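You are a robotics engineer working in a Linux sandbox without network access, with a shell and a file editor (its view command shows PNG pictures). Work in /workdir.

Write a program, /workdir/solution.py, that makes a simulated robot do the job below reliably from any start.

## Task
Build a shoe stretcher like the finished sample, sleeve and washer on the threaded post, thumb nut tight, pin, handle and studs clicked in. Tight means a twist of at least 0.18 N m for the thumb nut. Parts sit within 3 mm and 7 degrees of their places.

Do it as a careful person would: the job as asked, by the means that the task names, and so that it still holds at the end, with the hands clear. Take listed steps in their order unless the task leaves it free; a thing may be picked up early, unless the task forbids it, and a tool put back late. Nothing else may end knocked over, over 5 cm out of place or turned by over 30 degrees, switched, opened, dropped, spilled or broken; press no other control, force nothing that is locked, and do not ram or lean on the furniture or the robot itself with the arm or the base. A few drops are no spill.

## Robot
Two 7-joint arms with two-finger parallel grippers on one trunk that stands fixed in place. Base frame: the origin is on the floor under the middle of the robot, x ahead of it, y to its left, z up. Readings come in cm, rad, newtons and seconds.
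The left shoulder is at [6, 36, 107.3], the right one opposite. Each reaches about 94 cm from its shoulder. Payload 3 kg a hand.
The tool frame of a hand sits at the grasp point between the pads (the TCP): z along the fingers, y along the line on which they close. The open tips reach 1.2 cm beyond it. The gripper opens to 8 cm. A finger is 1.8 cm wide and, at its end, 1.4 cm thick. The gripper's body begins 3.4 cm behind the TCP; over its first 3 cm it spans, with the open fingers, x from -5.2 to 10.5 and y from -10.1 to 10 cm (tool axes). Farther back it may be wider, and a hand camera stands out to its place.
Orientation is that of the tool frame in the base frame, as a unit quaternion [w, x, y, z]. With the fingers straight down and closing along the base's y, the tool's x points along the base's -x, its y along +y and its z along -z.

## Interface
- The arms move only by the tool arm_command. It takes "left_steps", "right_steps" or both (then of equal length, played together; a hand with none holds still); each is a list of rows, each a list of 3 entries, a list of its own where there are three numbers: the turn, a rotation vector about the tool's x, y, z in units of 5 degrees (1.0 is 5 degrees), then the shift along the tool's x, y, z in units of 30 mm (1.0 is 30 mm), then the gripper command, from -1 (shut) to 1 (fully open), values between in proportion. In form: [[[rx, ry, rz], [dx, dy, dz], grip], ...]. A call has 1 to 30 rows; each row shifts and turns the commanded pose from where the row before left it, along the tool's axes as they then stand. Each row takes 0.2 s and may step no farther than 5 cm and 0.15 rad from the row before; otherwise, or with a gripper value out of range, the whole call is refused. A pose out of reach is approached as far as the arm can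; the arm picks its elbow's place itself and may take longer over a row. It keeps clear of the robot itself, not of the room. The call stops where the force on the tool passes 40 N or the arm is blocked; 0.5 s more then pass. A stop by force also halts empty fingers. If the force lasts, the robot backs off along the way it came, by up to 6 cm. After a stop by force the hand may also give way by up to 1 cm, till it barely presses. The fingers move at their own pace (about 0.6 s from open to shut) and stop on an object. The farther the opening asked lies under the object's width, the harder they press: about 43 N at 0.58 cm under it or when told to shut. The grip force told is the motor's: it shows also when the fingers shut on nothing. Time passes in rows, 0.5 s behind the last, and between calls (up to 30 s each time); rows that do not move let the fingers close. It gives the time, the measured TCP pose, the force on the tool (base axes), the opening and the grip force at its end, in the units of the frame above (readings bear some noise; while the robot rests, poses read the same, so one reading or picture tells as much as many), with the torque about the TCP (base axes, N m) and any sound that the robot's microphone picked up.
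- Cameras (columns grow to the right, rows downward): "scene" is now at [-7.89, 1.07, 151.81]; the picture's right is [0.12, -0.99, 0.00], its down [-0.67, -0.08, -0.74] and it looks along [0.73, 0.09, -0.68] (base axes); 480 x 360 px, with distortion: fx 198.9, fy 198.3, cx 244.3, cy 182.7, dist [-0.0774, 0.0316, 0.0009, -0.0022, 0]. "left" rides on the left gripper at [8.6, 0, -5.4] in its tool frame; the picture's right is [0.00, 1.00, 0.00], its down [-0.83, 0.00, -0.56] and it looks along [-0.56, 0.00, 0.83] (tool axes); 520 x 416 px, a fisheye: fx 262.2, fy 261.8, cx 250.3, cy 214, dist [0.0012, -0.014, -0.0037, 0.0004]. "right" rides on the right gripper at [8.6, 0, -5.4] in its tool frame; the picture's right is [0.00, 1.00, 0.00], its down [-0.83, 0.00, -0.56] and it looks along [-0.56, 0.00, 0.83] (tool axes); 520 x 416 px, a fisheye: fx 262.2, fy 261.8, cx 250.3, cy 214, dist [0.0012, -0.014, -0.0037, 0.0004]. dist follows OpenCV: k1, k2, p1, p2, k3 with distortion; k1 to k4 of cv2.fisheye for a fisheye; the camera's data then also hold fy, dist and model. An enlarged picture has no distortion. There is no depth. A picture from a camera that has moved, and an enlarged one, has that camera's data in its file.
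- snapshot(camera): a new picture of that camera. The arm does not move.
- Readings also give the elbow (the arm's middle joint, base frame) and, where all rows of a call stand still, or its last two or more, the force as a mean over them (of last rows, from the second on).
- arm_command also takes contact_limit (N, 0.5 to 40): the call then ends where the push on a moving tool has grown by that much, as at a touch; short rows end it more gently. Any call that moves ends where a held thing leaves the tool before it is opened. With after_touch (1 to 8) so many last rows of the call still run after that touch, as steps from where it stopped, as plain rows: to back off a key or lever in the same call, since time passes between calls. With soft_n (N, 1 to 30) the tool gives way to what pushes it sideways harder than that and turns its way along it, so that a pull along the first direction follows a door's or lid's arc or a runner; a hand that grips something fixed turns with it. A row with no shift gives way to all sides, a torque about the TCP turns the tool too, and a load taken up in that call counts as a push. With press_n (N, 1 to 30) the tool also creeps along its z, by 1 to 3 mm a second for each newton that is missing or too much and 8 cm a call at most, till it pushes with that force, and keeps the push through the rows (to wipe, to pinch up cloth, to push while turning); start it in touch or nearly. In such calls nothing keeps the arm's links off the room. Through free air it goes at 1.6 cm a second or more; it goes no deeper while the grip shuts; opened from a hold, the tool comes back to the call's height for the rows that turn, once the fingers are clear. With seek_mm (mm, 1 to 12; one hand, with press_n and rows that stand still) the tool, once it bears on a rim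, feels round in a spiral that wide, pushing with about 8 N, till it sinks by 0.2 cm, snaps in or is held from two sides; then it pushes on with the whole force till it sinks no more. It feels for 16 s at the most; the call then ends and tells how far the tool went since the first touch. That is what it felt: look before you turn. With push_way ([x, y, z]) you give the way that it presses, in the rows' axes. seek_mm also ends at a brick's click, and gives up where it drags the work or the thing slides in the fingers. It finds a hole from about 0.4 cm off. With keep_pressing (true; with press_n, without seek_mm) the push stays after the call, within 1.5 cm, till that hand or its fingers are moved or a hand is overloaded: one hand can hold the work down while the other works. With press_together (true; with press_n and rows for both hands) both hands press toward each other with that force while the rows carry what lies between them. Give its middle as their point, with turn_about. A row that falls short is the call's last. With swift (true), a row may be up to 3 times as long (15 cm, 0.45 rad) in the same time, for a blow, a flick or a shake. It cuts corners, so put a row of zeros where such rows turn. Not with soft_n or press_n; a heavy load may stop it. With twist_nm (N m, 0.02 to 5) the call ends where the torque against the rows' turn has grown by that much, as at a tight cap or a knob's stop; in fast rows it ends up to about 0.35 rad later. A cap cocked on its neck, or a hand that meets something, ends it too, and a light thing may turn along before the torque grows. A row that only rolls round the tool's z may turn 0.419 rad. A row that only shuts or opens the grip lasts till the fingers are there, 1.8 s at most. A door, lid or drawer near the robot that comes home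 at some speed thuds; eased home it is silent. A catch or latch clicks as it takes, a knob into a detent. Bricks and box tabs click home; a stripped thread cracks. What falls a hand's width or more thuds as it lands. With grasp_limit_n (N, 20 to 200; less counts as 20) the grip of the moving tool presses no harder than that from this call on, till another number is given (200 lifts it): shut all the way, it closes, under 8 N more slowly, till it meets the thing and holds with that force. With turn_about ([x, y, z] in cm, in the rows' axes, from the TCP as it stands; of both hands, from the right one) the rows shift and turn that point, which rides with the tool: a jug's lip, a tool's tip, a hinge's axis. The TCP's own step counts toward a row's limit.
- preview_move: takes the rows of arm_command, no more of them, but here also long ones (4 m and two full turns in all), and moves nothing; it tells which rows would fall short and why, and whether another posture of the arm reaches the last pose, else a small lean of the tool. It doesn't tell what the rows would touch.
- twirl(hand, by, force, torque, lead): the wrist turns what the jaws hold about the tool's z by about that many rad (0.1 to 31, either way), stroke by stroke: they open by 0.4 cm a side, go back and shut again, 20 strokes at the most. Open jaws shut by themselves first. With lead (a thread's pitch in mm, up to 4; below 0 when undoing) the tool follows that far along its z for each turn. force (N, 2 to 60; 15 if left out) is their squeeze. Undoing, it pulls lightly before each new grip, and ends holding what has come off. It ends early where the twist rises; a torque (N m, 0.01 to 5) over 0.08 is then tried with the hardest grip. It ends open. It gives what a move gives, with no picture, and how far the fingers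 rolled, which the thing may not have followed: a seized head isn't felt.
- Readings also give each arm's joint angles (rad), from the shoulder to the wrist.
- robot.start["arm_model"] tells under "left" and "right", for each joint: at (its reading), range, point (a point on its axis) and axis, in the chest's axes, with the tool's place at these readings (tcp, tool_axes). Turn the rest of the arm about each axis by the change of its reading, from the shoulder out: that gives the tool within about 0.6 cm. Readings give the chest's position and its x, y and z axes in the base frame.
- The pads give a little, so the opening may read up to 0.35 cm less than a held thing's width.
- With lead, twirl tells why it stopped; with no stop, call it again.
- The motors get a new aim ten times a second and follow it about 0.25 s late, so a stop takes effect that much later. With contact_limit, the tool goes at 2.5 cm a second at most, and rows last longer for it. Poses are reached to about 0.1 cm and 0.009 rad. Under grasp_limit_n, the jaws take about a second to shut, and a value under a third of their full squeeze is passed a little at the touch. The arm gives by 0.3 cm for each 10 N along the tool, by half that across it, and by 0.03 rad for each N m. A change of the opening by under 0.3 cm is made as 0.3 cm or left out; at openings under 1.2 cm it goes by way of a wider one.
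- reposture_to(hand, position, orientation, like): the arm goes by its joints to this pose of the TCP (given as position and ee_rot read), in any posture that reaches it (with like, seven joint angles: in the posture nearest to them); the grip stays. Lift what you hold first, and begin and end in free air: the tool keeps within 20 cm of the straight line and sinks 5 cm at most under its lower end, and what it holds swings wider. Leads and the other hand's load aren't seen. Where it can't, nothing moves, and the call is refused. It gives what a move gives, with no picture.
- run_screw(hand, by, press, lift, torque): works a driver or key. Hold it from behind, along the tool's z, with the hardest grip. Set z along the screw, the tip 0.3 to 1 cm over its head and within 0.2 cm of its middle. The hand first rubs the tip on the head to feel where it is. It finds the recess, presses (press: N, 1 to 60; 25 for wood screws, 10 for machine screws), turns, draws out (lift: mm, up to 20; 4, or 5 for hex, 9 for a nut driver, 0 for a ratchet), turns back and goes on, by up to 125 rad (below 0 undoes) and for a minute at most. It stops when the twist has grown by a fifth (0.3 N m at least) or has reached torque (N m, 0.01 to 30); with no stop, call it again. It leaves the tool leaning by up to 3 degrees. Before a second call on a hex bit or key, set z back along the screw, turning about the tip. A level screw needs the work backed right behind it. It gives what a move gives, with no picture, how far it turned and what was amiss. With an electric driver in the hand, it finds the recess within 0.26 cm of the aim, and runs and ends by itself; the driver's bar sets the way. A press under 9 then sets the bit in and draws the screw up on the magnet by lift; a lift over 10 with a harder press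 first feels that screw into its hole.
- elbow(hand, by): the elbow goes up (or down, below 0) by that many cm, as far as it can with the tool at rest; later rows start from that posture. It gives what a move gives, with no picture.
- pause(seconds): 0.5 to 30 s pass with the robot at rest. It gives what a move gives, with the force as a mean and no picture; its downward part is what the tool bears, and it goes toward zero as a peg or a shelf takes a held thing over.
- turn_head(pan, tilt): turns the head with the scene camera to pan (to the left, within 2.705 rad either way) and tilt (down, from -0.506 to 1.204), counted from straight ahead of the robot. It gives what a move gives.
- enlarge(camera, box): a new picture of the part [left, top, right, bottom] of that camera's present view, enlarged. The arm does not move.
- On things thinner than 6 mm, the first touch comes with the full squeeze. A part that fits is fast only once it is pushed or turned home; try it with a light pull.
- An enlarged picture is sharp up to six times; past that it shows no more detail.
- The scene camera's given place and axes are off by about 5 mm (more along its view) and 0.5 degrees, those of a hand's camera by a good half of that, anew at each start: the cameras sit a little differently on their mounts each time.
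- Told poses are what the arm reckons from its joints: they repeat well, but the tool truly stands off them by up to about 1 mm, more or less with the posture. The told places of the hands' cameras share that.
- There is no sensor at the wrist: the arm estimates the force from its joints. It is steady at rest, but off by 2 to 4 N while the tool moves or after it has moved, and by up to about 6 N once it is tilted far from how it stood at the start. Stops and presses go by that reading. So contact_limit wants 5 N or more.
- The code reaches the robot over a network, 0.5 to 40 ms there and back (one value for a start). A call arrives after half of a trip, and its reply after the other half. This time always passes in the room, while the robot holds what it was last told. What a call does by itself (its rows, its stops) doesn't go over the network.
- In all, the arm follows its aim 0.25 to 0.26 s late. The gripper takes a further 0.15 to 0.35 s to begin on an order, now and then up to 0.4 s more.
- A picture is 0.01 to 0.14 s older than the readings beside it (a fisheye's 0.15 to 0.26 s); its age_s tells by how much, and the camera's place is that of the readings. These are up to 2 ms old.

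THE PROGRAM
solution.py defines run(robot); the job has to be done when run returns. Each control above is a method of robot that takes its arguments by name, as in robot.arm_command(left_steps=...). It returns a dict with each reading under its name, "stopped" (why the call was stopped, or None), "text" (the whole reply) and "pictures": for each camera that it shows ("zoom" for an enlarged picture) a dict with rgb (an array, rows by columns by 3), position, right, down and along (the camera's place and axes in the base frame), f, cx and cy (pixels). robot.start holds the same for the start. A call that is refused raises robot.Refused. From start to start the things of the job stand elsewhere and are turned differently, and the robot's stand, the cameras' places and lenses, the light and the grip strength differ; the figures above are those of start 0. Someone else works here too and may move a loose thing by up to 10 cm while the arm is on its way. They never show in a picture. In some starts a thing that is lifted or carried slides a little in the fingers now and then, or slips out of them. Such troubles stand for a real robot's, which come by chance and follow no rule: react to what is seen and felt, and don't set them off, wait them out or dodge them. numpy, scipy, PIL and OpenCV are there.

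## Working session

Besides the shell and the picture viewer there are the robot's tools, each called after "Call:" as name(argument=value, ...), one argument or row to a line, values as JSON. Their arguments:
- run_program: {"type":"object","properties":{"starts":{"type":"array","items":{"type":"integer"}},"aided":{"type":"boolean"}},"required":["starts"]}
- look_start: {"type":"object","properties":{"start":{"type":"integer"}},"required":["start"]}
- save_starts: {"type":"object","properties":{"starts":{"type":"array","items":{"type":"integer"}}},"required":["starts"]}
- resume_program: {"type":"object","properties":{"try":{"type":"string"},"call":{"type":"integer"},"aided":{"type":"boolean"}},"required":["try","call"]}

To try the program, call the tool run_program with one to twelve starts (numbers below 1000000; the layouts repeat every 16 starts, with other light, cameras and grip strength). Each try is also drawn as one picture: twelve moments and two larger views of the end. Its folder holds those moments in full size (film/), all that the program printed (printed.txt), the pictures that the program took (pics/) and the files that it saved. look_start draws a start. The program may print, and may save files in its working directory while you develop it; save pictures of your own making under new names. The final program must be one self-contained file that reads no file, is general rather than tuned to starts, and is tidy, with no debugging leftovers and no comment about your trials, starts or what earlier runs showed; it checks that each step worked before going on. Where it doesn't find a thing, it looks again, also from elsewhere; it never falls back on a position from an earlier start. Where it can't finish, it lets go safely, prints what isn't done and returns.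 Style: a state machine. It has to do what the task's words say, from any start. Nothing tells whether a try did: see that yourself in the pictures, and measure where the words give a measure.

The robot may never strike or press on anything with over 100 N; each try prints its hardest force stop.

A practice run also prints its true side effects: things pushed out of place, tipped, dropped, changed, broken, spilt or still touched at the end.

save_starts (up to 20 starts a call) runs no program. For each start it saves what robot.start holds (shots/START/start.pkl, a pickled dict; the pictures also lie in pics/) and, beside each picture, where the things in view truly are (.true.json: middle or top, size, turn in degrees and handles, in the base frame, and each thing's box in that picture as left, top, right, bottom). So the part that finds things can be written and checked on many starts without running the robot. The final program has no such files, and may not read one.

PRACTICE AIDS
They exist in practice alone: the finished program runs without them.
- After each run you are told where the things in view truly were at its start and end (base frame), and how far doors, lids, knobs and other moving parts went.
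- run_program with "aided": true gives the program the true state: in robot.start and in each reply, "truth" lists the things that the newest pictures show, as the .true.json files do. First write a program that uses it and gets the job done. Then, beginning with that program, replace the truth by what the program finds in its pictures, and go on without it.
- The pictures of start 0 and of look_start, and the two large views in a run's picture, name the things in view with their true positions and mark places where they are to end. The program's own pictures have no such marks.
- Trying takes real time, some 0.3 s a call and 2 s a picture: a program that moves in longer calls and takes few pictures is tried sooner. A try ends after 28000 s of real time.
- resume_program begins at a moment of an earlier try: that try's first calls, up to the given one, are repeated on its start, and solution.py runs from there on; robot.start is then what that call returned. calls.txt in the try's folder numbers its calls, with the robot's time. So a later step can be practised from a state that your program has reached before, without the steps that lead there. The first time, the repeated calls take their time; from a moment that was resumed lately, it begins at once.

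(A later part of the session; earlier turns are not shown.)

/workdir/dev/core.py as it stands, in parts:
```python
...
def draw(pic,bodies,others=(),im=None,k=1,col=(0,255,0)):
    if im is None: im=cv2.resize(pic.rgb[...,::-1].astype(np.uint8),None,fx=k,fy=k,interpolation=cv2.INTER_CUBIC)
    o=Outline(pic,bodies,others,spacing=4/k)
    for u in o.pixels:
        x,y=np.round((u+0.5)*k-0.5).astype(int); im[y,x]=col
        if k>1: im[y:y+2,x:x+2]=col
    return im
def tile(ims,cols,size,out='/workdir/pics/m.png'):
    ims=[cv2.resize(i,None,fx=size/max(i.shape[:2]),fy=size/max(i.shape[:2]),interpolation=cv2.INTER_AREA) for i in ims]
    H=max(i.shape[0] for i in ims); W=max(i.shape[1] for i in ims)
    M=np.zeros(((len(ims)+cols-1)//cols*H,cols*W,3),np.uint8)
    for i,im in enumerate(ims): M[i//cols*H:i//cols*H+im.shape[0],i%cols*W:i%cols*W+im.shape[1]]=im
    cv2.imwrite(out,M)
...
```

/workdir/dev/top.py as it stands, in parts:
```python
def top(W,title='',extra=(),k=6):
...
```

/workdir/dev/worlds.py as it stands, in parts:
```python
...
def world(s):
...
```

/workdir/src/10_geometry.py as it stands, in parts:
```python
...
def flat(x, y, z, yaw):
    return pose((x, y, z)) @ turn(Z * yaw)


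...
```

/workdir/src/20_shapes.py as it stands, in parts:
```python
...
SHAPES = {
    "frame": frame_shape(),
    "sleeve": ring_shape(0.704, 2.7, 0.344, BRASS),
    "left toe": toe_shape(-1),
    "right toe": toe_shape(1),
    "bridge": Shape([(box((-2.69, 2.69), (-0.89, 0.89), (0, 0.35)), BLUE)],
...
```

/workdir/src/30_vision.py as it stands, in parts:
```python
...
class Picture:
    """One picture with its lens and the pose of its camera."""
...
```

```bash
cd /workdir && cat src/30_vision.py src/32_search.py dev/core.py dev/worlds.py dev/top.py
```

```text
# ---------------------------------------------------------------- pictures

WAYS = 10


class Picture:
    """One picture with its lens and the pose of its camera."""

    OPPONENT = np.array([[0.33, 0.40, 0.27], [0.55, 0.25, -0.80], [0.5, -0.5, 0.0]], np.float32)

    def __init__(self, data):
        axes = Rotation.from_matrix(np.array([data["right"], data["down"], data["along"]]).T)
        self.camera = pose(data["position"], axes.as_matrix())
        self.tool, self.hand, self.load = None, [], []
        self.focal = np.array([data["f"], data.get("fy", data["f"])])
        self.centre = np.array([data["cx"], data["cy"]])
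        self.fisheye = data["dist"] if data.get("model") == "fisheye" else None
        self.rgb = np.asarray(data["rgb"], np.float32)
        self.size = np.array(self.rgb.shape[1::-1])
        self.tones = cv2.GaussianBlur(self.rgb @ self.OPPONENT.T, (0, 0), 0.8)

    def project(self, points):
        q = (points - self.camera[:3, 3]) @ self.camera[:3, :3]
        if self.fisheye is None:
            return q[..., :2] / np.maximum(q[..., 2:], 0.1) * self.focal + self.centre
        off = np.linalg.norm(q[..., :2], axis=-1, keepdims=True) + 1e-9
        angle = np.arctan2(off, q[..., 2:])
        bent = angle * np.polyval([*self.fisheye[::-1], 1], np.minimum(angle, 1.3) ** 2)
        return q[..., :2] / off * bent * self.focal + self.centre

    def holds(self, pixels, margin=3):
        return ((pixels > margin) & (pixels < self.size - 1 - margin)).all(-1)

    def scale(self, point):
        """Pixels to the centimetre at a point."""
        return self.focal[0] / np.linalg.norm(point - self.camera[:3, 3])

    def edge_distance(self):
        """For each way that an edge may run, every pixel's distance from such an edge."""
        gx, gy = (cv2.Sobel(self.tones, -1, dx, 1 - dx) / 8 for dx in (1, 0))
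        xx, xy, yy = (gx * gx).sum(2), (gx * gy).sum(2), (gy * gy).sum(2)
        slope, angle = np.sqrt(xx + yy), 0.5 * np.arctan2(2 * xy, xx - yy)
        floor = 0.8 + 2.5 * np.percentile(slope[::3, ::3], 35)
        edges = cv2.Canny(np.int16(32 * slope * np.cos(angle)), np.int16(32 * slope * np.sin(angle)),
                          32 * floor, 52 * floor, L2gradient=True) > 0
        maps = []
        for k in range(WAYS):
            chosen = edges.copy()
            chosen[edges] = np.abs(wrap(angle[edges] - k * np.pi / WAYS, np.pi)) < 0.36
            maps.append(cv2.distanceTransform(np.uint8(~chosen), cv2.DIST_L2, 3))
        return np.minimum(maps, 60).astype(np.float16)

    def edge_gaps(self, pixels, normals):
        ways = np.round(np.arctan2(normals[:, 1], normals[:, 0]) * WAYS / np.pi).astype(int) % WAYS
        index = np.clip(pixels + 0.5, 0, self.size - 1).astype(int)
        return self.edge_distance[ways, index[..., 1], index[..., 0]].astype(np.float32)


def sample(image, pixels):
    grid = np.asarray(pixels, np.float32).reshape(-1, *pixels.shape[-2:])
    values = cv2.remap(image, grid, None, cv2.INTER_LINEAR, borderMode=cv2.BORDER_REPLICATE)
    return values.reshape(pixels.shape[:-1] + image.shape[2:])


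def hidden(points, eye, bodies, slack=0.02):
    """Which of the points the bodies, pairs of shape and pose, hide from the eye."""
    result = np.zeros(len(points), bool)
    for shape, T in bodies:
        back = inverse(T)
        local, lens = apply(back, points), apply(back, eye)
        rays = unit(local - lens)
        for corners, planes, _ in shape.solids:
            middle = corners.mean(0)
            passing = np.linalg.norm(np.cross(rays, middle - lens), axis=1)
            near = np.flatnonzero(
                ~result & (passing < np.linalg.norm(corners - middle, axis=1).max()))
            here = local[near] @ planes[:, :3].T + planes[:, 3] + slack
            there = planes[:, :3] @ lens + planes[:, 3] + slack
            crossing = here / (here - there + 1e-12)
            enter = np.where(here > 0, np.where(there > 0, 2.0, crossing), 0.0).max(1)
            leave = np.where((here <= 0) & (there > 0), crossing, 1.0).min(1)
            result[near] = enter < leave
    return result


class Outline:
    """The edges of some bodies that a picture should show."""

    def __init__(self, picture, bodies, others=(), spacing=3.0):
        eye = picture.camera[:3, 3]
        columns = []
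        for shape, T in bodies:
            to_eye = unit(apply(inverse(T), eye) - shape.points)
            a, b = ((side * to_eye).sum(1) for side in shape.sides)
            border = (a > 0) != (b > 0)
            shown = np.flatnonzero(border | (shape.sharp & (np.minimum(a, b) > 0.12)))
            seen_length = shape.lengths[shown] * np.linalg.norm(
                np.cross(shape.tangents[shown], to_eye[shown]), axis=1)
            run = np.cumsum(seen_length) * picture.scale(apply(T, shape.middle)) / spacing
            shown = shown[np.diff(np.floor(run), prepend=0) > 0]
            outward = shape.sides[0][shown] + shape.sides[1][shown]
            columns.append((apply(T, shape.points[shown]), shape.tangents[shown] @ T[:3, :3].T,
                            outward @ T[:3, :3].T, border[shown], shape.on_rim[shown],
                            shape.materials[shown]))
        columns = [np.concatenate(column) for column in zip(*columns)]
        free = ~hidden(columns[0], eye, bodies)
        self.whole = max(free.sum(), 1)
        free &= picture.holds(picture.project(columns[0]))
        free[free] = ~hidden(columns[0][free], eye, others)
        self.points, tangents, outward, self.border, self.on_rim, self.materials = (
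            column[free] for column in columns)
        self.picture = picture
        self.pixels = picture.project(self.points)
        along = unit(picture.project(self.points + 0.01 * tangents) - self.pixels)
        normals = along[:, ::-1] * (1, -1)
        out = picture.project(self.points + 0.01 * outward) - self.pixels
        self.normals = normals * np.where((normals * out).sum(1) < 0, -1, 1)[:, None]

    def jacobian(self, pivot):
        """How the pixels move with a shift of the bodies and a turn about the pivot."""
        shift = np.stack([self.picture.project(self.points + 1e-3 * e) - self.pixels
                          for e in np.eye(3)], 2) / 1e-3
        return np.concatenate([shift, np.cross((self.points - pivot)[:, None], shift)], 2)

    def scan(self, reach):
        """Finds the steps in tone that lie across each edge point."""
        offsets = np.arange(-reach - 2, reach + 3, dtype=float)
        lines = self.pixels[:, None] + offsets[:, None] * self.normals[:, None]
        along = (self.normals[:, ::-1] * (1, -1))[:, None]
        tones = sum(sample(self.picture.tones, lines + k * along) for k in (-1.5, 0, 1.5)) / 3
        slope = np.linalg.norm(tones[:, 2:] - tones[:, :-2], axis=2) / 2
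        before, at, after = slope[:, :-2], slope[:, 1:-1], slope[:, 2:]
        floor = 0.6 + 2.0 * np.percentile(slope, 30)
        peak = (at > before) & (at >= after) & (at > floor)
        peak &= at > 0.4 * cv2.dilate(np.ascontiguousarray(at), np.ones((1, 9), np.uint8))
        self.steps = offsets[2:-2] + np.clip(
            0.5 * (before - after) / np.minimum(before - 2 * at + after, -1e-6), -0.5, 0.5)
        self.strength = np.where(peak, at / (at + 2 * floor), 0.0)

    def match(self, moved, width):
        """For edge points moved along their normals: the way left to go, and its weight."""
        left = self.steps - moved[:, None]
        worth = self.strength * np.exp(-0.5 * (left / width) ** 2)
        rows, best = np.arange(len(left)), worth.argmax(1)
        return left[rows, best], worth[rows, best]


def freedom(shift, spin, axes=np.eye(4)):
    """How far a pose may be off: cm along and degrees about the three axes."""
    return block_diag(axes[:3, :3] * shift, axes[:3, :3] * np.radians(spin))


class Fit:
    """Fits the pose of a group of bodies to the edges in pictures.

    A sight is a picture, the bodies as they stand to the pose, and other bodies
    that may hide them. support is the share of the expected edges that was found,
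    seen the share of all edges that were in view."""

    def __init__(self, sights, guess, pivot, basis, search=True):
        self.sights, self.guess, self.pivot, self.basis = sights, guess, pivot, basis
        self.pose, self.support, self.seen, self.rim_support = guess, 0.0, 0.0, 0.0
        start, best = np.zeros(basis.shape[1]), -np.inf
        for state in self._search(start) if search else [start]:
            state, support, seen, rim_support = self._refine(state)
            merit = support - 0.004 * state @ state
            if merit > best:
                best, self.pose = merit, self._pose_at(state)
                self.support, self.seen, self.rim_support = support, seen, rim_support
            if self.support > 0.93:
                break

    def _pose_at(self, state):
        change = self.basis @ state
        return pose(change[:3]) @ about(self.pivot, change[3:]) @ self.guess

    def _outlines(self, state):
        T, pivot = self._pose_at(state), self.pivot + self.basis[:3] @ state
        outlines = [Outline(picture, [(shape, T @ P) for shape, P in bodies], others)
                    for picture, bodies, others in self.sights]
        return [(o, o.jacobian(pivot) @ self.basis) for o in outlines if len(o.points) > 8]

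    def _search(self, start):
        """The few best poses from a random search that narrows round by round."""
        outlines = self._outlines(start)
        if not outlines:
            return []
        every = max(1, sum(len(o.points) for o, _ in outlines) // 140)
        rows = np.concatenate([(J * o.normals[..., None]).sum(1) for o, J in outlines])
        stiffness, modes = np.linalg.eigh(rows.T @ rows / len(rows))
        stiffness = np.sqrt(np.abs(stiffness))
        random = np.random.default_rng(0)
        states = random.normal(size=(3000, len(start))) * random.uniform(0, 1.8, (3000, 1))
        for width in np.geomspace(max(0.3 * np.linalg.norm(stiffness), 2.5), 1.8, 6):
            score = np.concatenate([np.exp(-0.5 * (o.picture.edge_gaps(
                o.pixels[::every] + np.tensordot(states, J[::every], (1, 2)),
                o.normals[::every]) / width) ** 2) for o, J in outlines], 1).mean(1)
            states = states[np.argsort(0.004 * (states ** 2).sum(1) - score)[:400]]
            leaders = distinct(states, states @ modes * stiffness, 1.3 * width, 12)
            steps = random.normal(size=(len(leaders), 90, len(start)))
            steps[:, 0] = 0
            steps *= np.minimum(0.45 * width / (stiffness + 1e-9), 0.5)
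            states = (leaders[:, None] + steps @ modes.T).reshape(-1, len(start))
        return leaders[:3]

    def _refine(self, state):
        for widths in ((3.0, 2.2, 1.6), (2.0, 1.4, 1.2), (1.2, 1.2, 1.2)):
            outlines, begin = self._outlines(state), state
            if not outlines:
                return state, 0.0, 0.0, 0.0
            for outline, _ in outlines:
                outline.scan(10)
            for width in widths:
                normal, pull, found = np.eye(len(state)), -state, []
                for outline, J in outlines:
                    rows = (J * outline.normals[..., None]).sum(1)
                    slack = np.hypot(1, 0.007 * outline.picture.scale(outline.points[0]))
                    left, weight = outline.match(rows @ (state - begin), width * slack)
                    normal += rows.T @ (rows * weight[:, None]) / slack ** 2
                    pull = pull + rows.T @ (weight * left) / slack ** 2
                    found.append((weight > 0.1) & (np.abs(left) < 1.3 * slack))
                state = state + np.linalg.solve(normal, pull)
        found = np.concatenate(found)
        on_rim = np.concatenate([o.on_rim for o, _ in outlines])
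        return (state, found.mean(), len(found) / sum(o.whole for o, _ in outlines),
                found[on_rim].mean() if on_rim.any() else 1.0)


def best_fit(sights, guess, pivot, usual, wide):
    """The fit within the usual freedom, unless the wide one gives a clearly better fit."""
    fit = Fit(sights, guess, pivot, usual)
    if fit.support < 0.88:
        other = Fit(sights, guess, pivot, wide)
        if other.support > fit.support + 0.1:
            note("    wide fit %.2f > %.2f" % (other.support, fit.support))  #DEV
            return other
    return fit


def distinct(items, places, distance, count):
    """The first few items whose places lie a distance apart."""
    free, chosen = np.ones(len(items), bool), []
    while free.any() and len(chosen) < count:
        chosen.append(free.argmax())
        free &= np.linalg.norm(places - places[chosen[-1]], axis=1) > distance
    return items[chosen]


# ---------------------------------------------------------------- search by colour

CELL, LAYER, LAYERS = 0.25, 0.5, 12


def colour_maps(picture):
    """For each material, how well every pixel of a whole picture suits it."""
    rgb = cv2.GaussianBlur(picture.rgb, (0, 0), 0.7)
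    width, height = picture.size
    palm = np.median(rgb[-10:, width // 3:-width // 3], axis=(0, 1))
    r, g, b = np.moveaxis(rgb * palm.mean() / palm + 4, 2, 0)
    table = np.percentile(g[20:height // 2, width // 5:-width // 5], 40)

    def over(value, low, high):
        return np.clip((value - low) / (high - low), 0, 1)

    hue = (g - b) / np.maximum(r - b, 1)
    warm = over(1 - b / r, 0.12, 0.24) * over(hue, 0.33, 0.45) * over(r / table, 0.8, 1.2)
    warm = np.maximum(warm, 0.9 * over(np.minimum(r, g) / np.percentile(r, 99.95), 0.82, 0.9))
    red = over(1 - g / r, 0.35, 0.48) * over(hue, 0.33, 0.2)
    blue = over(1 - r / b, 0.2, 0.32)
    grey = over(np.abs(r - b) / np.maximum(r, b), 0.26, 0.14)
    return np.stack([warm, warm, red, blue, grey * over(g / table, 1.35, 1.9),
                     grey * over(g / table, 2.4, 1.7)], 2).astype(np.float32)


@functools.lru_cache(maxsize=None)
def top_view(kind, rest):
    """Points on the upper side of a resting thing with their materials and weights,
    and points round it with the material that should not show there."""
    corners = apply(kind.rests[rest], kind.shape.corners)
    low, high = corners.min(0), corners.max(0)
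    grid = np.stack(np.meshgrid(np.arange(low[0] - 0.9, high[0] + 1, 0.2),
                                np.arange(low[1] - 0.9, high[1] + 1, 0.2),
                                np.arange(high[2], low[2] - 0.1, -0.1), indexing="ij"), 3)
    solid = kind.shape.probe(apply(inverse(kind.rests[rest]), grid.reshape(-1, 3)), 0.04)
    solid = solid.reshape(grid.shape[:3])
    first = (*np.indices(solid.shape[:2]), (solid >= 0).argmax(2))
    filled = solid[first] >= 0
    points, materials = grid[first][filled], solid[first][filled]
    away = cv2.distanceTransform(np.uint8(~filled), cv2.DIST_L2, 3)
    random = np.random.default_rng(0)
    ring = random.permutation(grid[first][(away > 2.2) & (away < 3.3)])[:40]
    distances = np.linalg.norm(ring[:, None, :2] - points[:, :2], axis=2)
    ring[:, 2] = (points[:, 2] * (distances < 2)).max(1)
    rarity = np.bincount(materials)[materials] ** -0.5
    chosen = random.choice(len(points), 70, p=rarity / rarity.sum())
    return points[chosen], materials[chosen], ring, materials[distances.argmin(1)]


def paint(image, picture, bodies, value):
    """Covers the bodies in an image of the picture's size."""
    for shape, T in bodies:
        for k, (corners, _, _) in enumerate(shape.solids):
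            pixels = picture.project(apply(T, np.vstack([corners, shape.points[shape.owners == k]])))
            outline = cv2.convexHull(pixels.round().astype(np.int32))
            cv2.fillConvexPoly(image, outline, value)
            cv2.polylines(image, [outline], True, value, 2)
    return image


class Overview:
    """The colours of whole pictures, laid out over the table in layers of height."""

    def __init__(self, pictures):
        eyes = np.array([picture.camera[:2, 3] for picture in pictures])
        self.origin = eyes.min(0) - (22, 40)
        xs, ys = (np.arange(a, b, CELL) for a, b in zip(self.origin, eyes.max(0) + (46, 40)))
        heights = TABLE + LAYER * np.arange(LAYERS)
        grid = np.stack(np.meshgrid(heights, xs, ys, indexing="ij"), 3)[..., [1, 2, 0]]
        self.layers = np.zeros(grid.shape[:3] + (BLACK + 1,), np.float32)
        self.views = []
        for picture in pictures:
            pixels = picture.project(grid).astype(np.float32)
            lens = np.zeros(picture.rgb.shape[:2], np.float32)
            cv2.circle(lens, picture.centre.astype(int).tolist(), int(picture.focal[0]), 1, -1)
            weight = (30 / np.linalg.norm(grid - picture.camera[:3, 3], axis=3)) ** 8
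            weight *= sample(paint(lens, picture, picture.hand + picture.load, 0), pixels) * picture.holds(pixels, 0)
            self.views.append((picture, colour_maps(picture), pixels, weight))

    def lay_out(self, materials, known):
        """Fills the layers for some materials; known bodies count neither for nor against."""
        self.layers[:] = 0
        total = 1e-9 + sum(view[3] for view in self.views)
        for picture, colours, pixels, weight in self.views:
            covered = paint(np.zeros(colours.shape[:2], np.uint8), picture, known, 1)
            for material in materials:
                image = np.where(covered, np.float32(0.4), colours[..., material])
                self.layers[..., material] += sample(image, pixels) * weight / total

    def look_up(self, cells, points, materials):
        """The layers' values at points that are counted from each of the cells."""
        steps = np.round(points / (CELL, CELL, LAYER)).astype(int)
        strides = np.array(self.layers.strides) // self.layers.itemsize
        offsets = steps[:, :2] @ strides[1:3] + np.clip(steps[:, 2], 0, LAYERS - 1) * strides[0]
        return self.layers.take((cells @ strides[1:3])[:, None] + offsets + materials, mode="clip")

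    def rate(self, kind, rest, cells, move):
        """How well the colours suit a thing that is moved so from each of the cells."""
        points, materials, ring, ring_materials = top_view(kind, rest)
        ring = apply(move, ring)
        around = np.minimum(self.look_up(cells, ring, ring_materials),
                            self.look_up(cells, ring * (1, 1, 0), ring_materials))
        return self.look_up(cells, apply(move, points), materials).mean(1) - 0.7 * around.mean(1)

    def candidates(self, kind, bench, count):
        """The likeliest poses of a thing among those on the bench, each with its rating."""
        self.lay_out({material for _, _, material in kind.shape.solids}, bench.bodies("backdrop"))
        found = []
        for rest, resting in enumerate(kind.rests):
            points, materials, _, _ = top_view(kind, rest)
            main = np.bincount(materials[materials != BLACK]).argmax()
            own = points[materials == main]
            anchor = own[np.linalg.norm(own - own.mean(0), axis=1).argmin()]
            stride = 1 if kind.shape.radius < 3 else 2
            layer = self.layers[round(anchor[2] / LAYER), ::stride, ::stride, main]
            cells = np.argwhere(layer > 0.4) * stride
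            places = np.column_stack([self.origin + cells * CELL, np.full(len(cells), TABLE)])
            free = bench.vacant(places + Z * (anchor[2] - 0.05))
            cells, places = cells[free], places[free]
            period = 2 * np.pi / (kind.turns if resting[2, 2] > 0.99 else 1)
            for yaw in np.arange(0, period, min(0.6 / kind.shape.radius, 0.27)):
                move = turn(Z * yaw) @ pose(-anchor * (1, 1, 0))
                rating = self.rate(kind, rest, cells, move)
                found += [(rating[k], pose(places[k]) @ move @ resting)
                          for k in np.argsort(-rating)[:60] if rating[k] > 0.4]
        found.sort(key=lambda entry: -entry[0])
        reach = 0.5 * min(kind.shape.radius, 4)
        marks = [np.hstack([apply(T, kind.shape.middle), reach * T[:3, 2],
                            reach * (kind.turns < 3) * T[:3, 0]]) for _, T in found]
        return [found[k] for k in distinct(np.arange(len(found)), np.array(marks), 1.1, count)]


import glob,pickle,json,sys,os,time
for _f in sorted(glob.glob('/workdir/src/*.py')): exec(compile(open(_f).read(),_f,'exec'))
def draw(pic,bodies,others=(),im=None,k=1,col=(0,255,0)):
    if im is None: im=cv2.resize(pic.rgb[...,::-1].astype(np.uint8),None,fx=k,fy=k,interpolation=cv2.INTER_CUBIC)
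    o=Outline(pic,bodies,others,spacing=4/k)
    for u in o.pixels:
        x,y=np.round((u+0.5)*k-0.5).astype(int); im[y,x]=col
        if k>1: im[y:y+2,x:x+2]=col
    return im
def tile(ims,cols,size,out='/workdir/pics/m.png'):
    ims=[cv2.resize(i,None,fx=size/max(i.shape[:2]),fy=size/max(i.shape[:2]),interpolation=cv2.INTER_AREA) for i in ims]
    H=max(i.shape[0] for i in ims); W=max(i.shape[1] for i in ims)
    M=np.zeros(((len(ims)+cols-1)//cols*H,cols*W,3),np.uint8)
    for i,im in enumerate(ims): M[i//cols*H:i//cols*H+im.shape[0],i%cols*W:i%cols*W+im.shape[1]]=im
    cv2.imwrite(out,M)
np.set_printoptions(precision=3,suppress=True,linewidth=170)
NAMES={'stretcher frame':'frame','finished sample stretcher':'sample','peg block':'peg block','rest block':'rest block','bridge plate':'bridge','left toe half':'left toe','right toe half':'right toe','stretcher heel':'heel','thumb nut':'nut','stretcher handle':'handle'}
def world(s):
    W={}
    for f in glob.glob('/workdir/shots/%d/pics/*.true.json'%s):
        for t in json.load(open(f))['things']:
            n=NAMES.get(t['name'],'sleeve' if 'sleeve' in t['name'] else None)
            if 'lock pin' in t['name']: W.setdefault('peg block',flat(*t['centre'][:2],76,np.radians(t['yaw']))@pose((2,0,0)))
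            if not n: continue
            R=turn(Z*np.radians(t['yaw']))@(turn(X*np.radians(t['tilt'])) if n=='handle' else SAME)
            T=pose(t['centre'])@R@pose(-KINDS[n].shape.middle)
            T[2,3]={'bridge':77.2,'handle':76.8 if t['tilt']>45 else 81.2}.get(n,76); W[n]=T
    if 'sample' not in W: W['sample']=pose({8:(91,14.5,76),10:(71,9.5,76),11:(71,29.5,76)}[s])
    if s==9: W['handle']=pose((68.24,-11.05,78.24),Rotation.from_matrix([[-.04,.56,-.83],[-.87,-.43,-.24],[-.49,.71,.5]]).as_matrix())
    for n,k in(('washer',0),('pin',0),('right stud',0),('left stud',1)): W[n]=W['peg block']@HOMES[n][k][1]
    return W
def jitter(s):
    r=np.random.default_rng(s); W=world(s%16); d=np.array([r.choice([61,66,71,76,81,86,91])-W['sample'][0,3],r.choice([5,10,15,20,25])+4.5-W['sample'][1,3],0])
    W={n:pose(d)@T for n,T in W.items()}; B=Bench(); B.lying=W; B.measure_extent(); P=Planner(B,[])
    for n in('frame','sleeve','nut','heel','left toe','right toe','handle'):
        if n=='handle' and W[n][2,3]>77: continue
        for i in range(30):
            c=apply(W[n],KINDS[n].shape.middle); a=r.uniform(-3,3) if n in('heel','handle','nut') else r.uniform(-.15,.15)+np.pi*(n=='frame')*(r.random()<.2)
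            T=pose((*r.uniform(-6,6,2),0))@about(c,Z*a)@W[n]; p=apply(T,KINDS[n].shape.points)
            if P.on_table(p[None])[0] and not touches(p,B.bodies(n),1.5).any(): W[n]=T; break
    return W
def top(W,title='',extra=(),k=6):
    S=W['sample'][:3,3]; im=np.full((38*k,88*k,3),60,np.uint8)
    px=lambda p:np.stack([(S[1]+21-p[:,1])*k,(S[0]+6-p[:,0])*k],1).round().astype(np.int32)
    col=[(110,170,220),(40,200,220),(40,40,220),(220,120,40),(190,190,190),(15,15,15)]
    for sh,T in [(BACKDROP,W['sample'])]+sorted([(KINDS[n].shape,T) for n,T in W.items()],key=lambda b:b[1][2,3]):
        for c,_,m in sh.solids: cv2.fillConvexPoly(im,cv2.convexHull(px(apply(T,c))),col[m])
    for y,c in((36,(0,255,0)),(-36,(255,0,255))): cv2.circle(im,px(np.array([[6,y]]))[0].tolist(),80*k,c,1)
    for p in extra:
        for u in px(p): cv2.circle(im,u.tolist(),0,(255,255,0),1)
    cv2.putText(im,title,(3,14),0,.5,(255,255,255),1); return im
```

```bash
cd /workdir && python3 dev/brief.py 022_start0 022_start7 022_start8 022_start14 | cut -c1-260 | grep -v '^  ' 
```

```text
--- 022_start0

60 26s sleeve L0:0.0 s.97 h.00 f.85 h.00 D0.09 f.93 s.87 => 0.06/0.3
90 79s right toe L7:1.3 s.93 h.89 f.79 h.89 D0.02 f.74 s.94 => -0.02/0.5
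119 121s left toe L15:2.8 s.94 h.83 f.73 h.87 D0.04 f.52 s.92 => -0.02/0.9
150 166s bridge L0:1.2 s.92 h.99 f.72 h.93 D0.48 f.75 s.97 => 0.04/0.5
178 201s washer L0:0.3 s.96 h.93 f.71 h.82 D0.4 f.85 s.98 => 0.04/0.7
206 231s nut R1:1.1 s.85 h.98 f.71 h.00 D0.61
AttributeError: 'NoneType' object has no attribute 'pose'

233 267s nut R0:0.0 f.65 s.99 h.00 f.65 s.98 f.67 s.00 f.77 s.99 T0.02 | 436s real 690 s, cpu 37 s
--- 022_start7
 !!not found: left stud, pin, washer@67
95 55s sleeve L0:0.0 s.99 h.00 f.92 h.00 D0.07 f.96 s.86 => 0.04/0.3
123 108s right toe L0:0.2 s.97 h.97 f.80 h.94 D0.08 f.87 s.99 => 0.06/0.2
149 139s left toe L14:2.7 s.97 h.95 f.83 h.96 D-0.01 f.85 s.95 => -0.01/0.6
177 170s bridge L1:2.1 s.92 h.96 f.71 h.95 D0.1 f.78 s.96 => 0.07/0.7
204 200s washer L0:0.5 s.78 h.93 f.65 h.82 D0.42 f.77 s.95 => -0.01/0.2
232 232s nut R1:1.7 s.86 h.99 !!the part left the fingers@246
278 265s nut R1:1.3 s.93 h.00 f.69 h.00 D0.63
AttributeError: 'NoneType' object has no attribute 'pose'

307 313s nut L0:0.0 f.59 s.95 h.00 f.65 s.99 f.68 s.98 f.66 s.99 T0.02 | 480s real 853 s, cpu 74 s
--- 022_start8
 !!not found: left stud, pin, washer@62 !!not found: right stud, left stud, pin, washer@108
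134 72s sleeve R1:0.8 s.84 h.97 f.86 h.99 D-0.02 f.91 s.93 => 0.03/0.2
163 124s right toe L0:0.6 s.96 h.96 f.79 h.93 D0.06 f.85 s.97 => 0.05/0.5
193 168s left toe L14:2.7 s.98 h.96 f.67 h.94 D0.11 f.81 s.00 => -0.02/0.6
220 200s bridge R4:1.7 s.74 h.96 f.68 h.97 D0.06 f.67 W s.00 => -0.75/2.8 !!not found: washer@277 !!not found: washer@309 !!not found: washer@348 !!not found: washer@372 !!not found: washer@398 !!not found: washer@430 !!not found: washer@467 !!not found: washe
--- 022_start14

45 25s sleeve R4:1.7 s.87 h.92 !!the part left the fingers@61
87 72s sleeve L1:0.6 s.95 h.00 f.92 h.98 D0.04 f.94 s.87 => 0.03/0.2
118 115s right toe L0:0.2 s.96 h.95 f.83 W h.94 D0.06 f.82 s.97 => 0.06/0.3
148 150s left toe L14:2.7 s.97 h.93 f.79 h.89 D-0.02 f.83 s.97 => 0.00/0.7
173 177s bridge L0:0.6 s.92 h.98 f.68 h.87 D0.35 f.64 s.97 => 0.06/0.8
198 205s washer L0:0.2 s.72 h.93 f.71 h.78 D0.41 f.74 s.78 => 0.06/0.3
224 235s nut L0:0.8 s.00 h.00 f.70 h.00 D0.6
246 260s nut L0:0.0 f.45 !!the frame is not where it was@252
267 279s nut L0:0.0 f.48 !!the frame is not where it was@274
289 306s nut L0:0.0 f.45 !!the frame is not where it was@296
310 330s nut L0:0.0 f.43 !!the frame is not where it was@317
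333 357s nut L0:0.0 f.43 !!the frame is not where it was@340
355 386s nut L0:0.0 f.44 !!the frame is not where it was@363 | 407s real 529 s, cpu 53 s
```

```bash
cd /workdir && for r in 022_start0 022_start7; do echo "-- $r"; awk '/== steady/{p=1} p' runs/$r/notes.txt | cut -c1-230 | head -34; done
```

```text
-- 022_start0
[243 279s] == steady
[246 284s]   rail sup 0.81 seen 0.44 [-0.13  0.07 -0.04]
[249 288s] == tighten
[256 299s]   frame sup 0.65 seen 0.59 [74.84  4.83 76.04] moved [ 0.09 -0.05  0.04] [-0.1 -0.1  0.7]
[256 299s]   see nut sup 0.98 seen 1.00 [74.81  4.84 80.28] moved [-0.01 -0.    0.03] [0.1 0.1 5.8]
[261 304s]   closed, off [-0.   -0.02 -0.02] gap 2.6 of 2.7 43.2
[261 304s] TRUE [([74.8, 4.9, 81.0], -87.0, 0), ([75.2, 11.8, 78.4], 176.0, 0)]
[261 304s]   nut left 0.54 frame [74.84  4.83 76.04] 176.5 tcp [74.79  4.84 81.87]
[262 359s]   > fingers rolled: 12.566 | strokes: 6
[262 359s]   twirled [74.83  4.87 81.6 ] 6 4.17
[266 362s]   frame sup 0.67 seen 0.59 [74.85  4.82 76.06] moved [ 0.01 -0.01  0.02] [-0.1 -0.1  0. ]
[266 362s]   see nut sup 1.00 seen 1.00 [74.82  4.84 80.08] moved [-0.01  0.01  0.07] [0.1 0.2 6.9]
[271 368s]   closed, off [ 0.03 -0.09 -0.02] gap 2.6 of 2.7 42.6
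[271 368s] TRUE [([74.7, 4.9, 80.8], -81.0, 0), ([75.2, 11.8, 78.4], 176.0, 0)]
[271 368s]   nut left 0.33 frame [74.85  4.82 76.06] 176.5 tcp [74.73  4.88 81.67]
[272 424s]   > fingers rolled: 12.566 | strokes: 6
[272 424s]   twirled [74.8   4.82 81.51] 12 4.17
[276 426s]   frame sup 0.77 seen 0.57 [74.81  4.86 76.03] moved [-0.04  0.04 -0.03] [ 0.2  0.2 -0.2]
[276 426s]   see nut sup 0.99 seen 1.00 [74.81  4.86 79.88] moved [ 0.01 -0.    0.01] [0.1 0.1 7.5]
[281 432s]   closed, off [ 0.05 -0.03  0.04] gap 2.7 of 2.7 43.4
[281 432s] TRUE [([74.8, 4.9, 80.6], -74.0, 0), ([75.2, 11.8, 78.4], 176.0, 0)]
[283 436s]   twist 0.02 gap 2.7
[283 436s] Traceback (most recent call last):
  File "solution.py", line 2161, in run
    try: _run(Spy(robot))
         ~~~~^^^^^^^^^^^^
  File "solution.py", line 2111, in run
    Job(robot).run()
    ~~~~~~~~~~~~~~^^
  File "solution.py", line 1660, in run
    state = state()
  File "solution.py", line 1840, in tighten
    heights.append(self.way_left)
                   ^^^^^^^^^^^^^
-- 022_start7
[320 337s] == steady
[323 343s]   rail sup 0.88 seen 0.44 [-0.03 -0.01  0.03]
[326 347s] == tighten
[333 357s]   frame sup 0.65 seen 0.58 [77.36  9.76 75.93] moved [ 0.07 -0.01 -0.02] [ 0.1  0.2 -0.5]
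[333 357s]   see nut sup 0.99 seen 1.00 [77.37  9.78 80.23] moved [0.01 0.04 0.1 ] [-0.2  0.1 -6.9]
[335 360s]   closed, off [-0.04 -0.01  0.03] gap 2.61 of 2.7 34.1
[335 360s] TRUE [([77.4, 9.8, 81.0], 49.0, 0), ([76.9, 2.9, 78.4], -4.0, 0)]
[335 360s]   nut left 0.59 frame [77.36  9.76 75.93] -4.6 tcp [77.4   9.81 81.87]
[336 411s]   > fingers rolled: 12.566 | strokes: 6
[336 411s]   twirled [77.29  9.77 81.76] -7 4.14
[340 414s]   frame sup 0.68 seen 0.57 [77.29  9.75 75.91] moved [-0.07 -0.01 -0.02] [ 0.  -0.   0.3]
[340 414s]   see nut sup 0.98 seen 1.00 [77.31  9.78 80.01] moved [ 0.01  0.04 -0.13] [-0.4  0.2 -7.8]
[344 418s]   closed, off [0.02 0.   0.04] gap 2.61 of 2.7 33.9
[344 418s] TRUE [([77.3, 9.8, 80.8], 41.0, 0), ([76.8, 2.9, 78.4], -4.0, 0)]
[344 418s]   nut left 0.40 frame [77.29  9.75 75.91] -4.3 tcp [77.29  9.76 81.66]
[345 469s]   > fingers rolled: 12.566 | strokes: 6
[345 469s]   twirled [77.34  9.72 81.45] -15 4.14
[349 472s]   frame sup 0.66 seen 0.55 [77.33  9.74 75.91] moved [ 0.04 -0.01 -0.  ] [-0.   0.  -0.2]
[349 472s]   see nut sup 0.99 seen 1.00 [77.35  9.78 79.81] moved [ 0.01  0.06 -0.04] [-0.3  0.1 -7.5]
[352 476s]   closed, off [-0.07 -0.02  0.01] gap 2.73 of 2.7 34.1
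[352 476s] TRUE [([77.4, 9.8, 80.6], 33.0, 0), ([76.9, 2.9, 78.4], -4.0, 0)]
[354 480s]   twist 0.02 gap 2.73
[354 480s] Traceback (most recent call last):
  File "solution.py", line 2161, in run
    try: _run(Spy(robot))
         ~~~~^^^^^^^^^^^^
  File "solution.py", line 2111, in run
    Job(robot).run()
    ~~~~~~~~~~~~~~^^
  File "solution.py", line 1660, in run
    state = state()
  File "solution.py", line 1840, in tighten
    heights.append(self.way_left)
                   ^^^^^^^^^^^^^
```

```bash
cd /workdir && grep -E "found" runs/022_start8/notes.txt | head -42 | cut -c1-90 | paste - - ; grep -E "found peg" runs/022_start8/notes.txt | cut -c1-90; ls runs/022_start8 | head -30 | tr '\n' ' '; ls runs/022_start14 | grep -E "o_2[4-7]" | tr '\n' ' '
```

```text
[21 17s]   found sample 0.94 [90.96 14.37 76.08] 0	[28 26s]   found sample 1.00 [90.98 14.41 76.07] 0
[35 26s]   found peg block 0.83 [70.19 -4.13 75.92] 86	[35 26s]   found frame 1.01 [77.86  2.28 76.  ] 10
[37 26s]   found right toe 0.97 [80.63 16.21 76.02] 16	[37 26s]   found left toe 0.97 [70.17 15.45 75.98] -28
[38 26s]   found heel 0.96 [ 79.   -41.4   75.93] -56	[39 26s]   found bridge 0.95 [ 68.77 -31.46  77.15] 112
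[39 26s]   found rest block 1.00 [ 68.76 -31.46  75.93] 112	[46 26s]   found handle 0.89 [ 79.25 -27.65  76.74] 178
[47 26s]   found nut 0.98 [ 72.21 -44.02  76.03] 9	[47 26s]   found sleeve 0.99 [ 79.9  -22.59  75.98] 0
[58 26s]   found right stud 0.72 [ 69.21 -15.15  78.21] 86	[62 26s] SETBACK not found: left stud, pin, washer
[70 52s]   found sample 1.00 [90.98 14.37 76.07] 0	[71 52s]   found peg block 0.89 [70.07 -3.97 76.07] 86
[71 52s]   found frame 0.96 [77.85  2.27 76.02] 10	[71 52s]   found right toe 0.97 [80.63 16.19 76.01] 16
[72 52s]   found left toe 0.99 [70.17 15.42 76.02] -28	[73 52s]   found heel 0.90 [ 78.94 -41.39  76.01] -57
[74 52s]   found bridge 0.97 [ 68.75 -31.44  77.09] 112	[74 52s]   found rest block 0.95 [ 68.77 -31.42  75.78] 112
[79 52s]   found handle 0.86 [ 79.26 -27.63  76.7 ] 177	[80 52s]   found nut 0.96 [ 72.18 -44.05  75.99] 10
[82 52s]   found sleeve 0.85 [ 79.98 -22.49  75.83] 0	[108 52s] SETBACK not found: right stud, left stud, pin, washer
[116 72s]   found sample 1.00 [90.98 14.39 76.08] 0	[118 72s]   found peg block 0.85 [70.08 -4.   75.96] 86
[118 72s]   found frame 0.86 [77.9   2.19 75.87] 10	[119 72s]   found right toe 0.98 [80.59 16.21 76.1 ] 16
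[120 72s]   found left toe 1.00 [70.16 15.42 76.02] -28	[121 72s]   found heel 1.00 [ 79.01 -41.33  75.99] -56
[122 72s]   found bridge 0.97 [ 68.79 -31.44  77.16] 112	[122 72s]   found rest block 1.00 [ 68.79 -31.44  75.9 ] 112
[123 72s]   found right stud 0.81 [ 69.24 -15.13  78.21] 86	[124 72s]   found handle 0.86 [ 79.28 -27.6   76.75] 178
[125 72s]   found nut 0.99 [ 72.23 -43.97  76.04] 9	[126 72s]   found sleeve 1.00 [ 79.93 -22.51  76.  ] 0
[259 252s]   found sample 1.00 [90.98 14.38 76.09] 0	[261 252s]   found peg block 0.87 [69.92 -4.07 76.26] 86
[262 252s]   found frame 1.00 [78.06  2.4  76.11] 8	[263 252s]   found heel 0.98 [ 78.98 -41.39  75.94] -56
[35 26s]   found peg block 0.83 [70.19 -4.13 75.92] 86
[71 52s]   found peg block 0.89 [70.07 -3.97 76.07] 86
[118 72s]   found peg block 0.85 [70.08 -4.   75.96] 86
[261 252s]   found peg block 0.87 [69.92 -4.07 76.26] 86
[286 270s]   found peg block 0.86 [70.16 -4.13 75.93] 86
[318 288s]   found peg block 0.88 [70.06 -3.95 76.07] 86
[358 307s]   found peg block 0.83 [70.08 -3.98 75.99] 86
[382 322s]   found peg block 0.87 [69.92 -4.08 76.25] 86
[407 340s]   found peg block 0.84 [70.16 -4.15 75.92] 86
[439 358s]   found peg block 0.88 [70.04 -3.95 76.08] 86
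[477 376s]   found peg block 0.85 [70.07 -3.99 75.95] 86
[499 390s]   found peg block 0.86 [69.91 -4.05 76.29] 86
[524 406s]   found peg block 0.85 [70.16 -4.13 75.94] 86
[556 423s]   found peg block 0.88 [70.07 -3.93 76.09] 86
calls.txt film film.png log.pkl notes.txt o_141_see_sleeve.jpg o_145_hand.jpg o_152_frame.jpg o_153_hand.jpg o_163_frame.jpg o_163_see_sleeve.jpg o_171_see_righttoe.jpg o_175_hand.jpg o_183_frame.jpg o_184_hand.jpg o_193_frame.jpg o_193_see_righttoe.jpg o_199_see_lefttoe.jpg o_203_hand.jpg o_210_frame.jpg o_211_hand.jpg o_220_frame.jpg o_220_see_lefttoe.jpg o_228_see_bridge.jpg o_235_hand.jpg o_242_frame.jpg o_243_hand.jpg o_252_frame.jpg o_252_see_bridge.jpg pics o_241_frame.jpg o_242_hand.jpg o_252_frame.jpg o_274_frame.jpg 
```

```bash
cd /workdir && cat > dev/logs.py <<'E'
exec(open('/workdir/dev/core.py').read())
def note(*a): pass
def show(*a): pass
def load(r): return pickle.load(open('/workdir/runs/%s/log.pkl'%r,'rb'))
def pic_at(L,i,cam=None):
    n,k,o=L[i]; d=o['pictures'][cam or ('zoom' if n=='enlarge' else k['camera'])]
    return Picture(dict(d,rgb=cv2.imdecode(d['rgb'],1)))
def truth_at(L,i):
    t={}
    for n,k,o in L[:i+1]:
        if not isinstance(o,str):
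            for x in o.get('truth',[]): t[x['name']]=x
    return t
E
cat > /tmp/a.py <<'E'
exec(open('/workdir/dev/logs.py').read())
L=load('022_start8')
print({n:(t['centre'],t['yaw']) for n,t in truth_at(L,35).items() if any(w in n for w in('peg','pin','stud','washer'))})
print([(i,L[i][0],L[i][1]) for i in range(26,37) if L[i][0] in('enlarge','snapshot')])
T=flat(70.19,-4.13,76,np.radians(86))
ims=[draw(pic_at(L,i),[(SHAPES['peg block'],T)]) for i in (29,30)]
ims+= [cv2.imread('/workdir/runs/022_start14/o_252_frame.jpg')[:,:520],cv2.imread('/workdir/runs/022_start14/o_252_frame.jpg')[:,520:],cv2.imread('/workdir/runs/022_start8/o_252_see_bridge.jpg'),cv2.imread('/workdir/runs/022_start8/o_242_frame.jpg')[:,520:]]
tile(ims,3,520)
E
python3 /tmp/a.py; sed -n '/plan bridge/,/CHECK bridge/p' runs/022_start8/notes.txt | cut -c1-200
```

```text
{'washer': ([69.3, -15.0, 79.0], -94.0), 'lock pin': ([70.2, -1.9, 78.0], -94.0), 'pressure stud': ([70.6, 2.9, 78.4], -94.0), 'peg block': ([70.1, -3.9, 77.4], -94.0)}
[(27, 'snapshot', {'camera': 'right'}), (28, 'enlarge', {'camera': 'left', 'box': [108, 129, 339, 360]}), (29, 'enlarge', {'camera': 'left', 'box': [38, 2, 228, 193]}), (30, 'enlarge', {'camera': 'right', 'box': [353, 51, 461, 158]}), (31, 'enlarge', {'camera': 'right', 'box': [332, 38, 461, 167]}), (32, 'enlarge', {'camera': 'right', 'box': [341, 43, 461, 162]}), (33, 'enlarge', {'camera': 'right', 'box': [290, 8, 460, 179]}), (34, 'enlarge', {'camera': 'left', 'box': [37, 0, 251, 213]}), (35, 'enlarge', {'camera': 'left', 'box': [38, 0, 276, 238]}), (36, 'enlarge', {'camera': 'left', 'box': [247, 116, 366, 234]})]
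[220 200s] plan bridge right grasp 4 cost 1.7 to None
[221 206s] == fetch
[228 214s]   see bridge sup 0.74 seen 0.90 [ 68.76 -31.44  77.03] moved [-0.03 -0.   -0.17] [-0.1 -0.1  0.1]
[233 220s]   closed, off [ 0.01  0.07 -0.07] gap 5.3 of 5.4 39.1
[235 221s]   in hand sup 0.96 seen 0.75 moved [-0.01 -0.   -0.01] [ 0.  -0.5 -0.1] gap 5.3
[235 221s] == present
[242 230s]   frame sup 0.68 seen 0.52 [77.94  2.42 75.75] moved [-0.09  0.04 -0.25] [-0.   0.2 -0. ]
[243 230s]   in hand sup 0.97 seen 0.84 moved [-0.  0. -0.] [0.1 0.1 0.2] gap 5.3
[243 230s] == insert
[247 235s]   aligned [-0.06  0.07  2.04] depth 0.00
[248 238s]   down [-0.08  0.    0.06] [-0.6 -1.   3. ]
[248 238s] == release
[250 241s] == check
[252 242s]   frame sup 0.67 seen 0.53 [78.01  2.43 75.74] moved [ 0.07  0.01 -0.01] [-0.2 -0.  -0.6]
[252 242s]     wide fit 1.00 > 0.83
[252 242s]   see bridge sup 1.00 seen 0.11 [78.02  2.12 78.09] moved [ 0.   -0.32 -0.75] [-2.5  1.3  0.4]
[252 242s] CHECK bridge left -0.75 askew 2.8 True
```

View /workdir/pics/m.png

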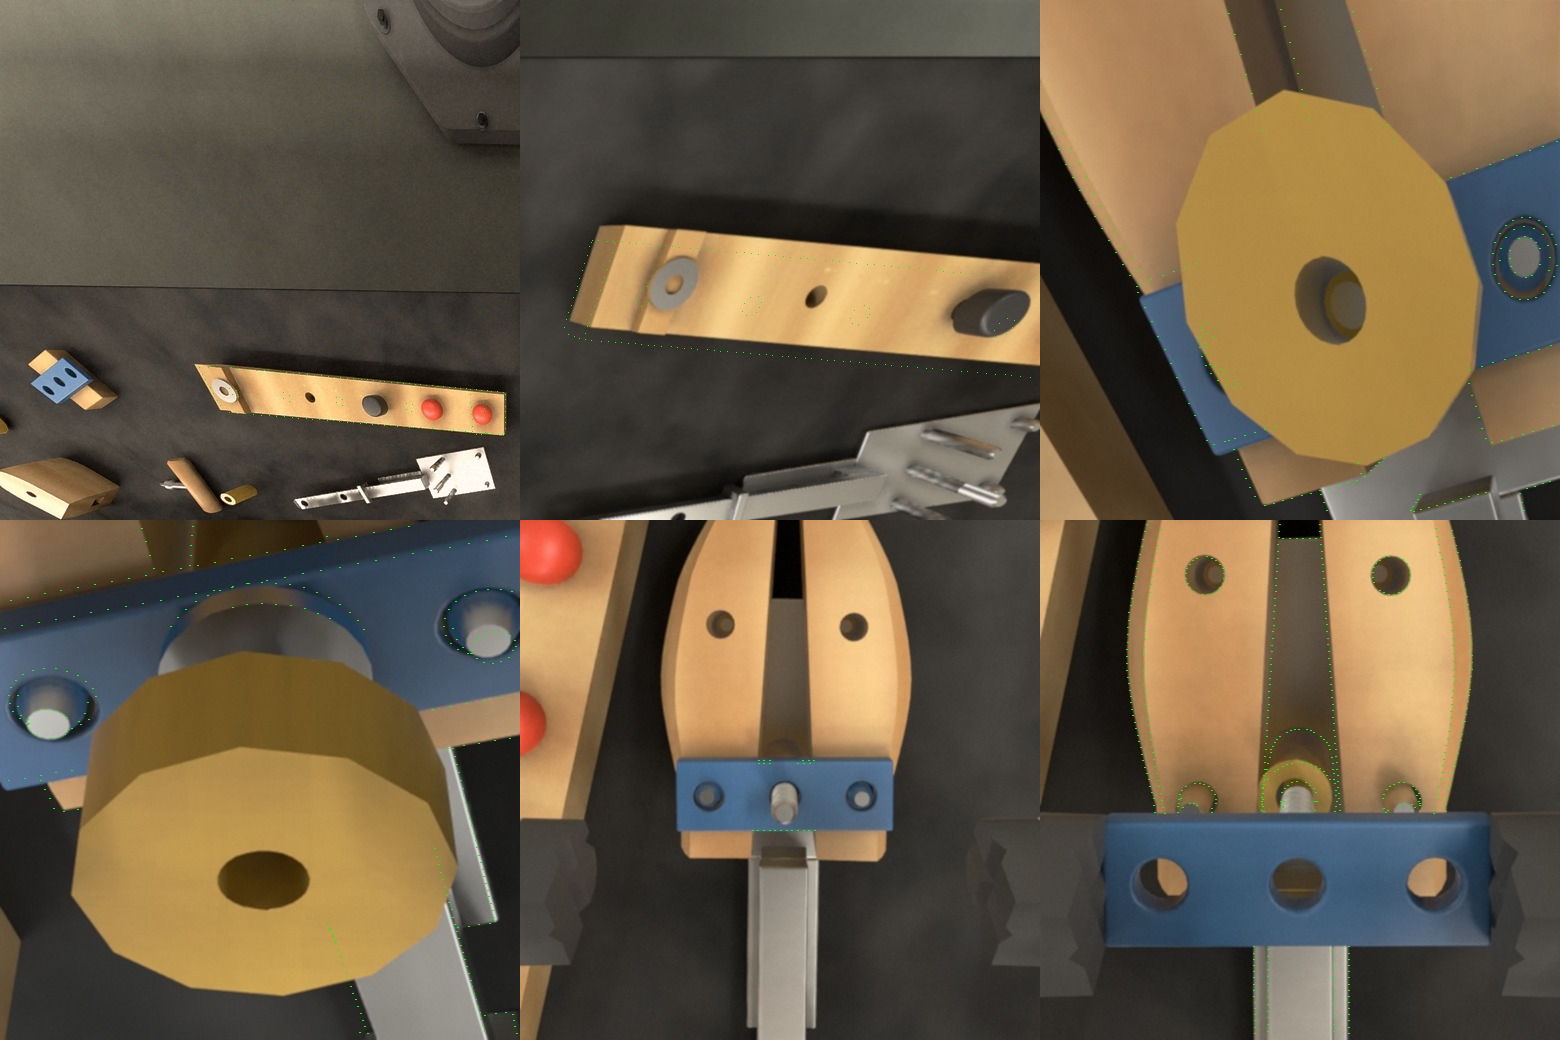

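```bash
cd /workdir && cat > /tmp/a.py <<'E'
exec(open('/workdir/dev/core.py').read())
exec(open('/workdir/dev/worlds.py').read()); exec(open('/workdir/dev/top.py').read())
tile([top(world(k),'%d S(%.0f,%.0f) F(%.0f,%.0f)'%(k,*world(k)['sample'][:2,3],*world(k)['frame'][:2,3])) for k in range(16)],3,528)
E
python3 /tmp/a.py
```

```text
(no output)
```

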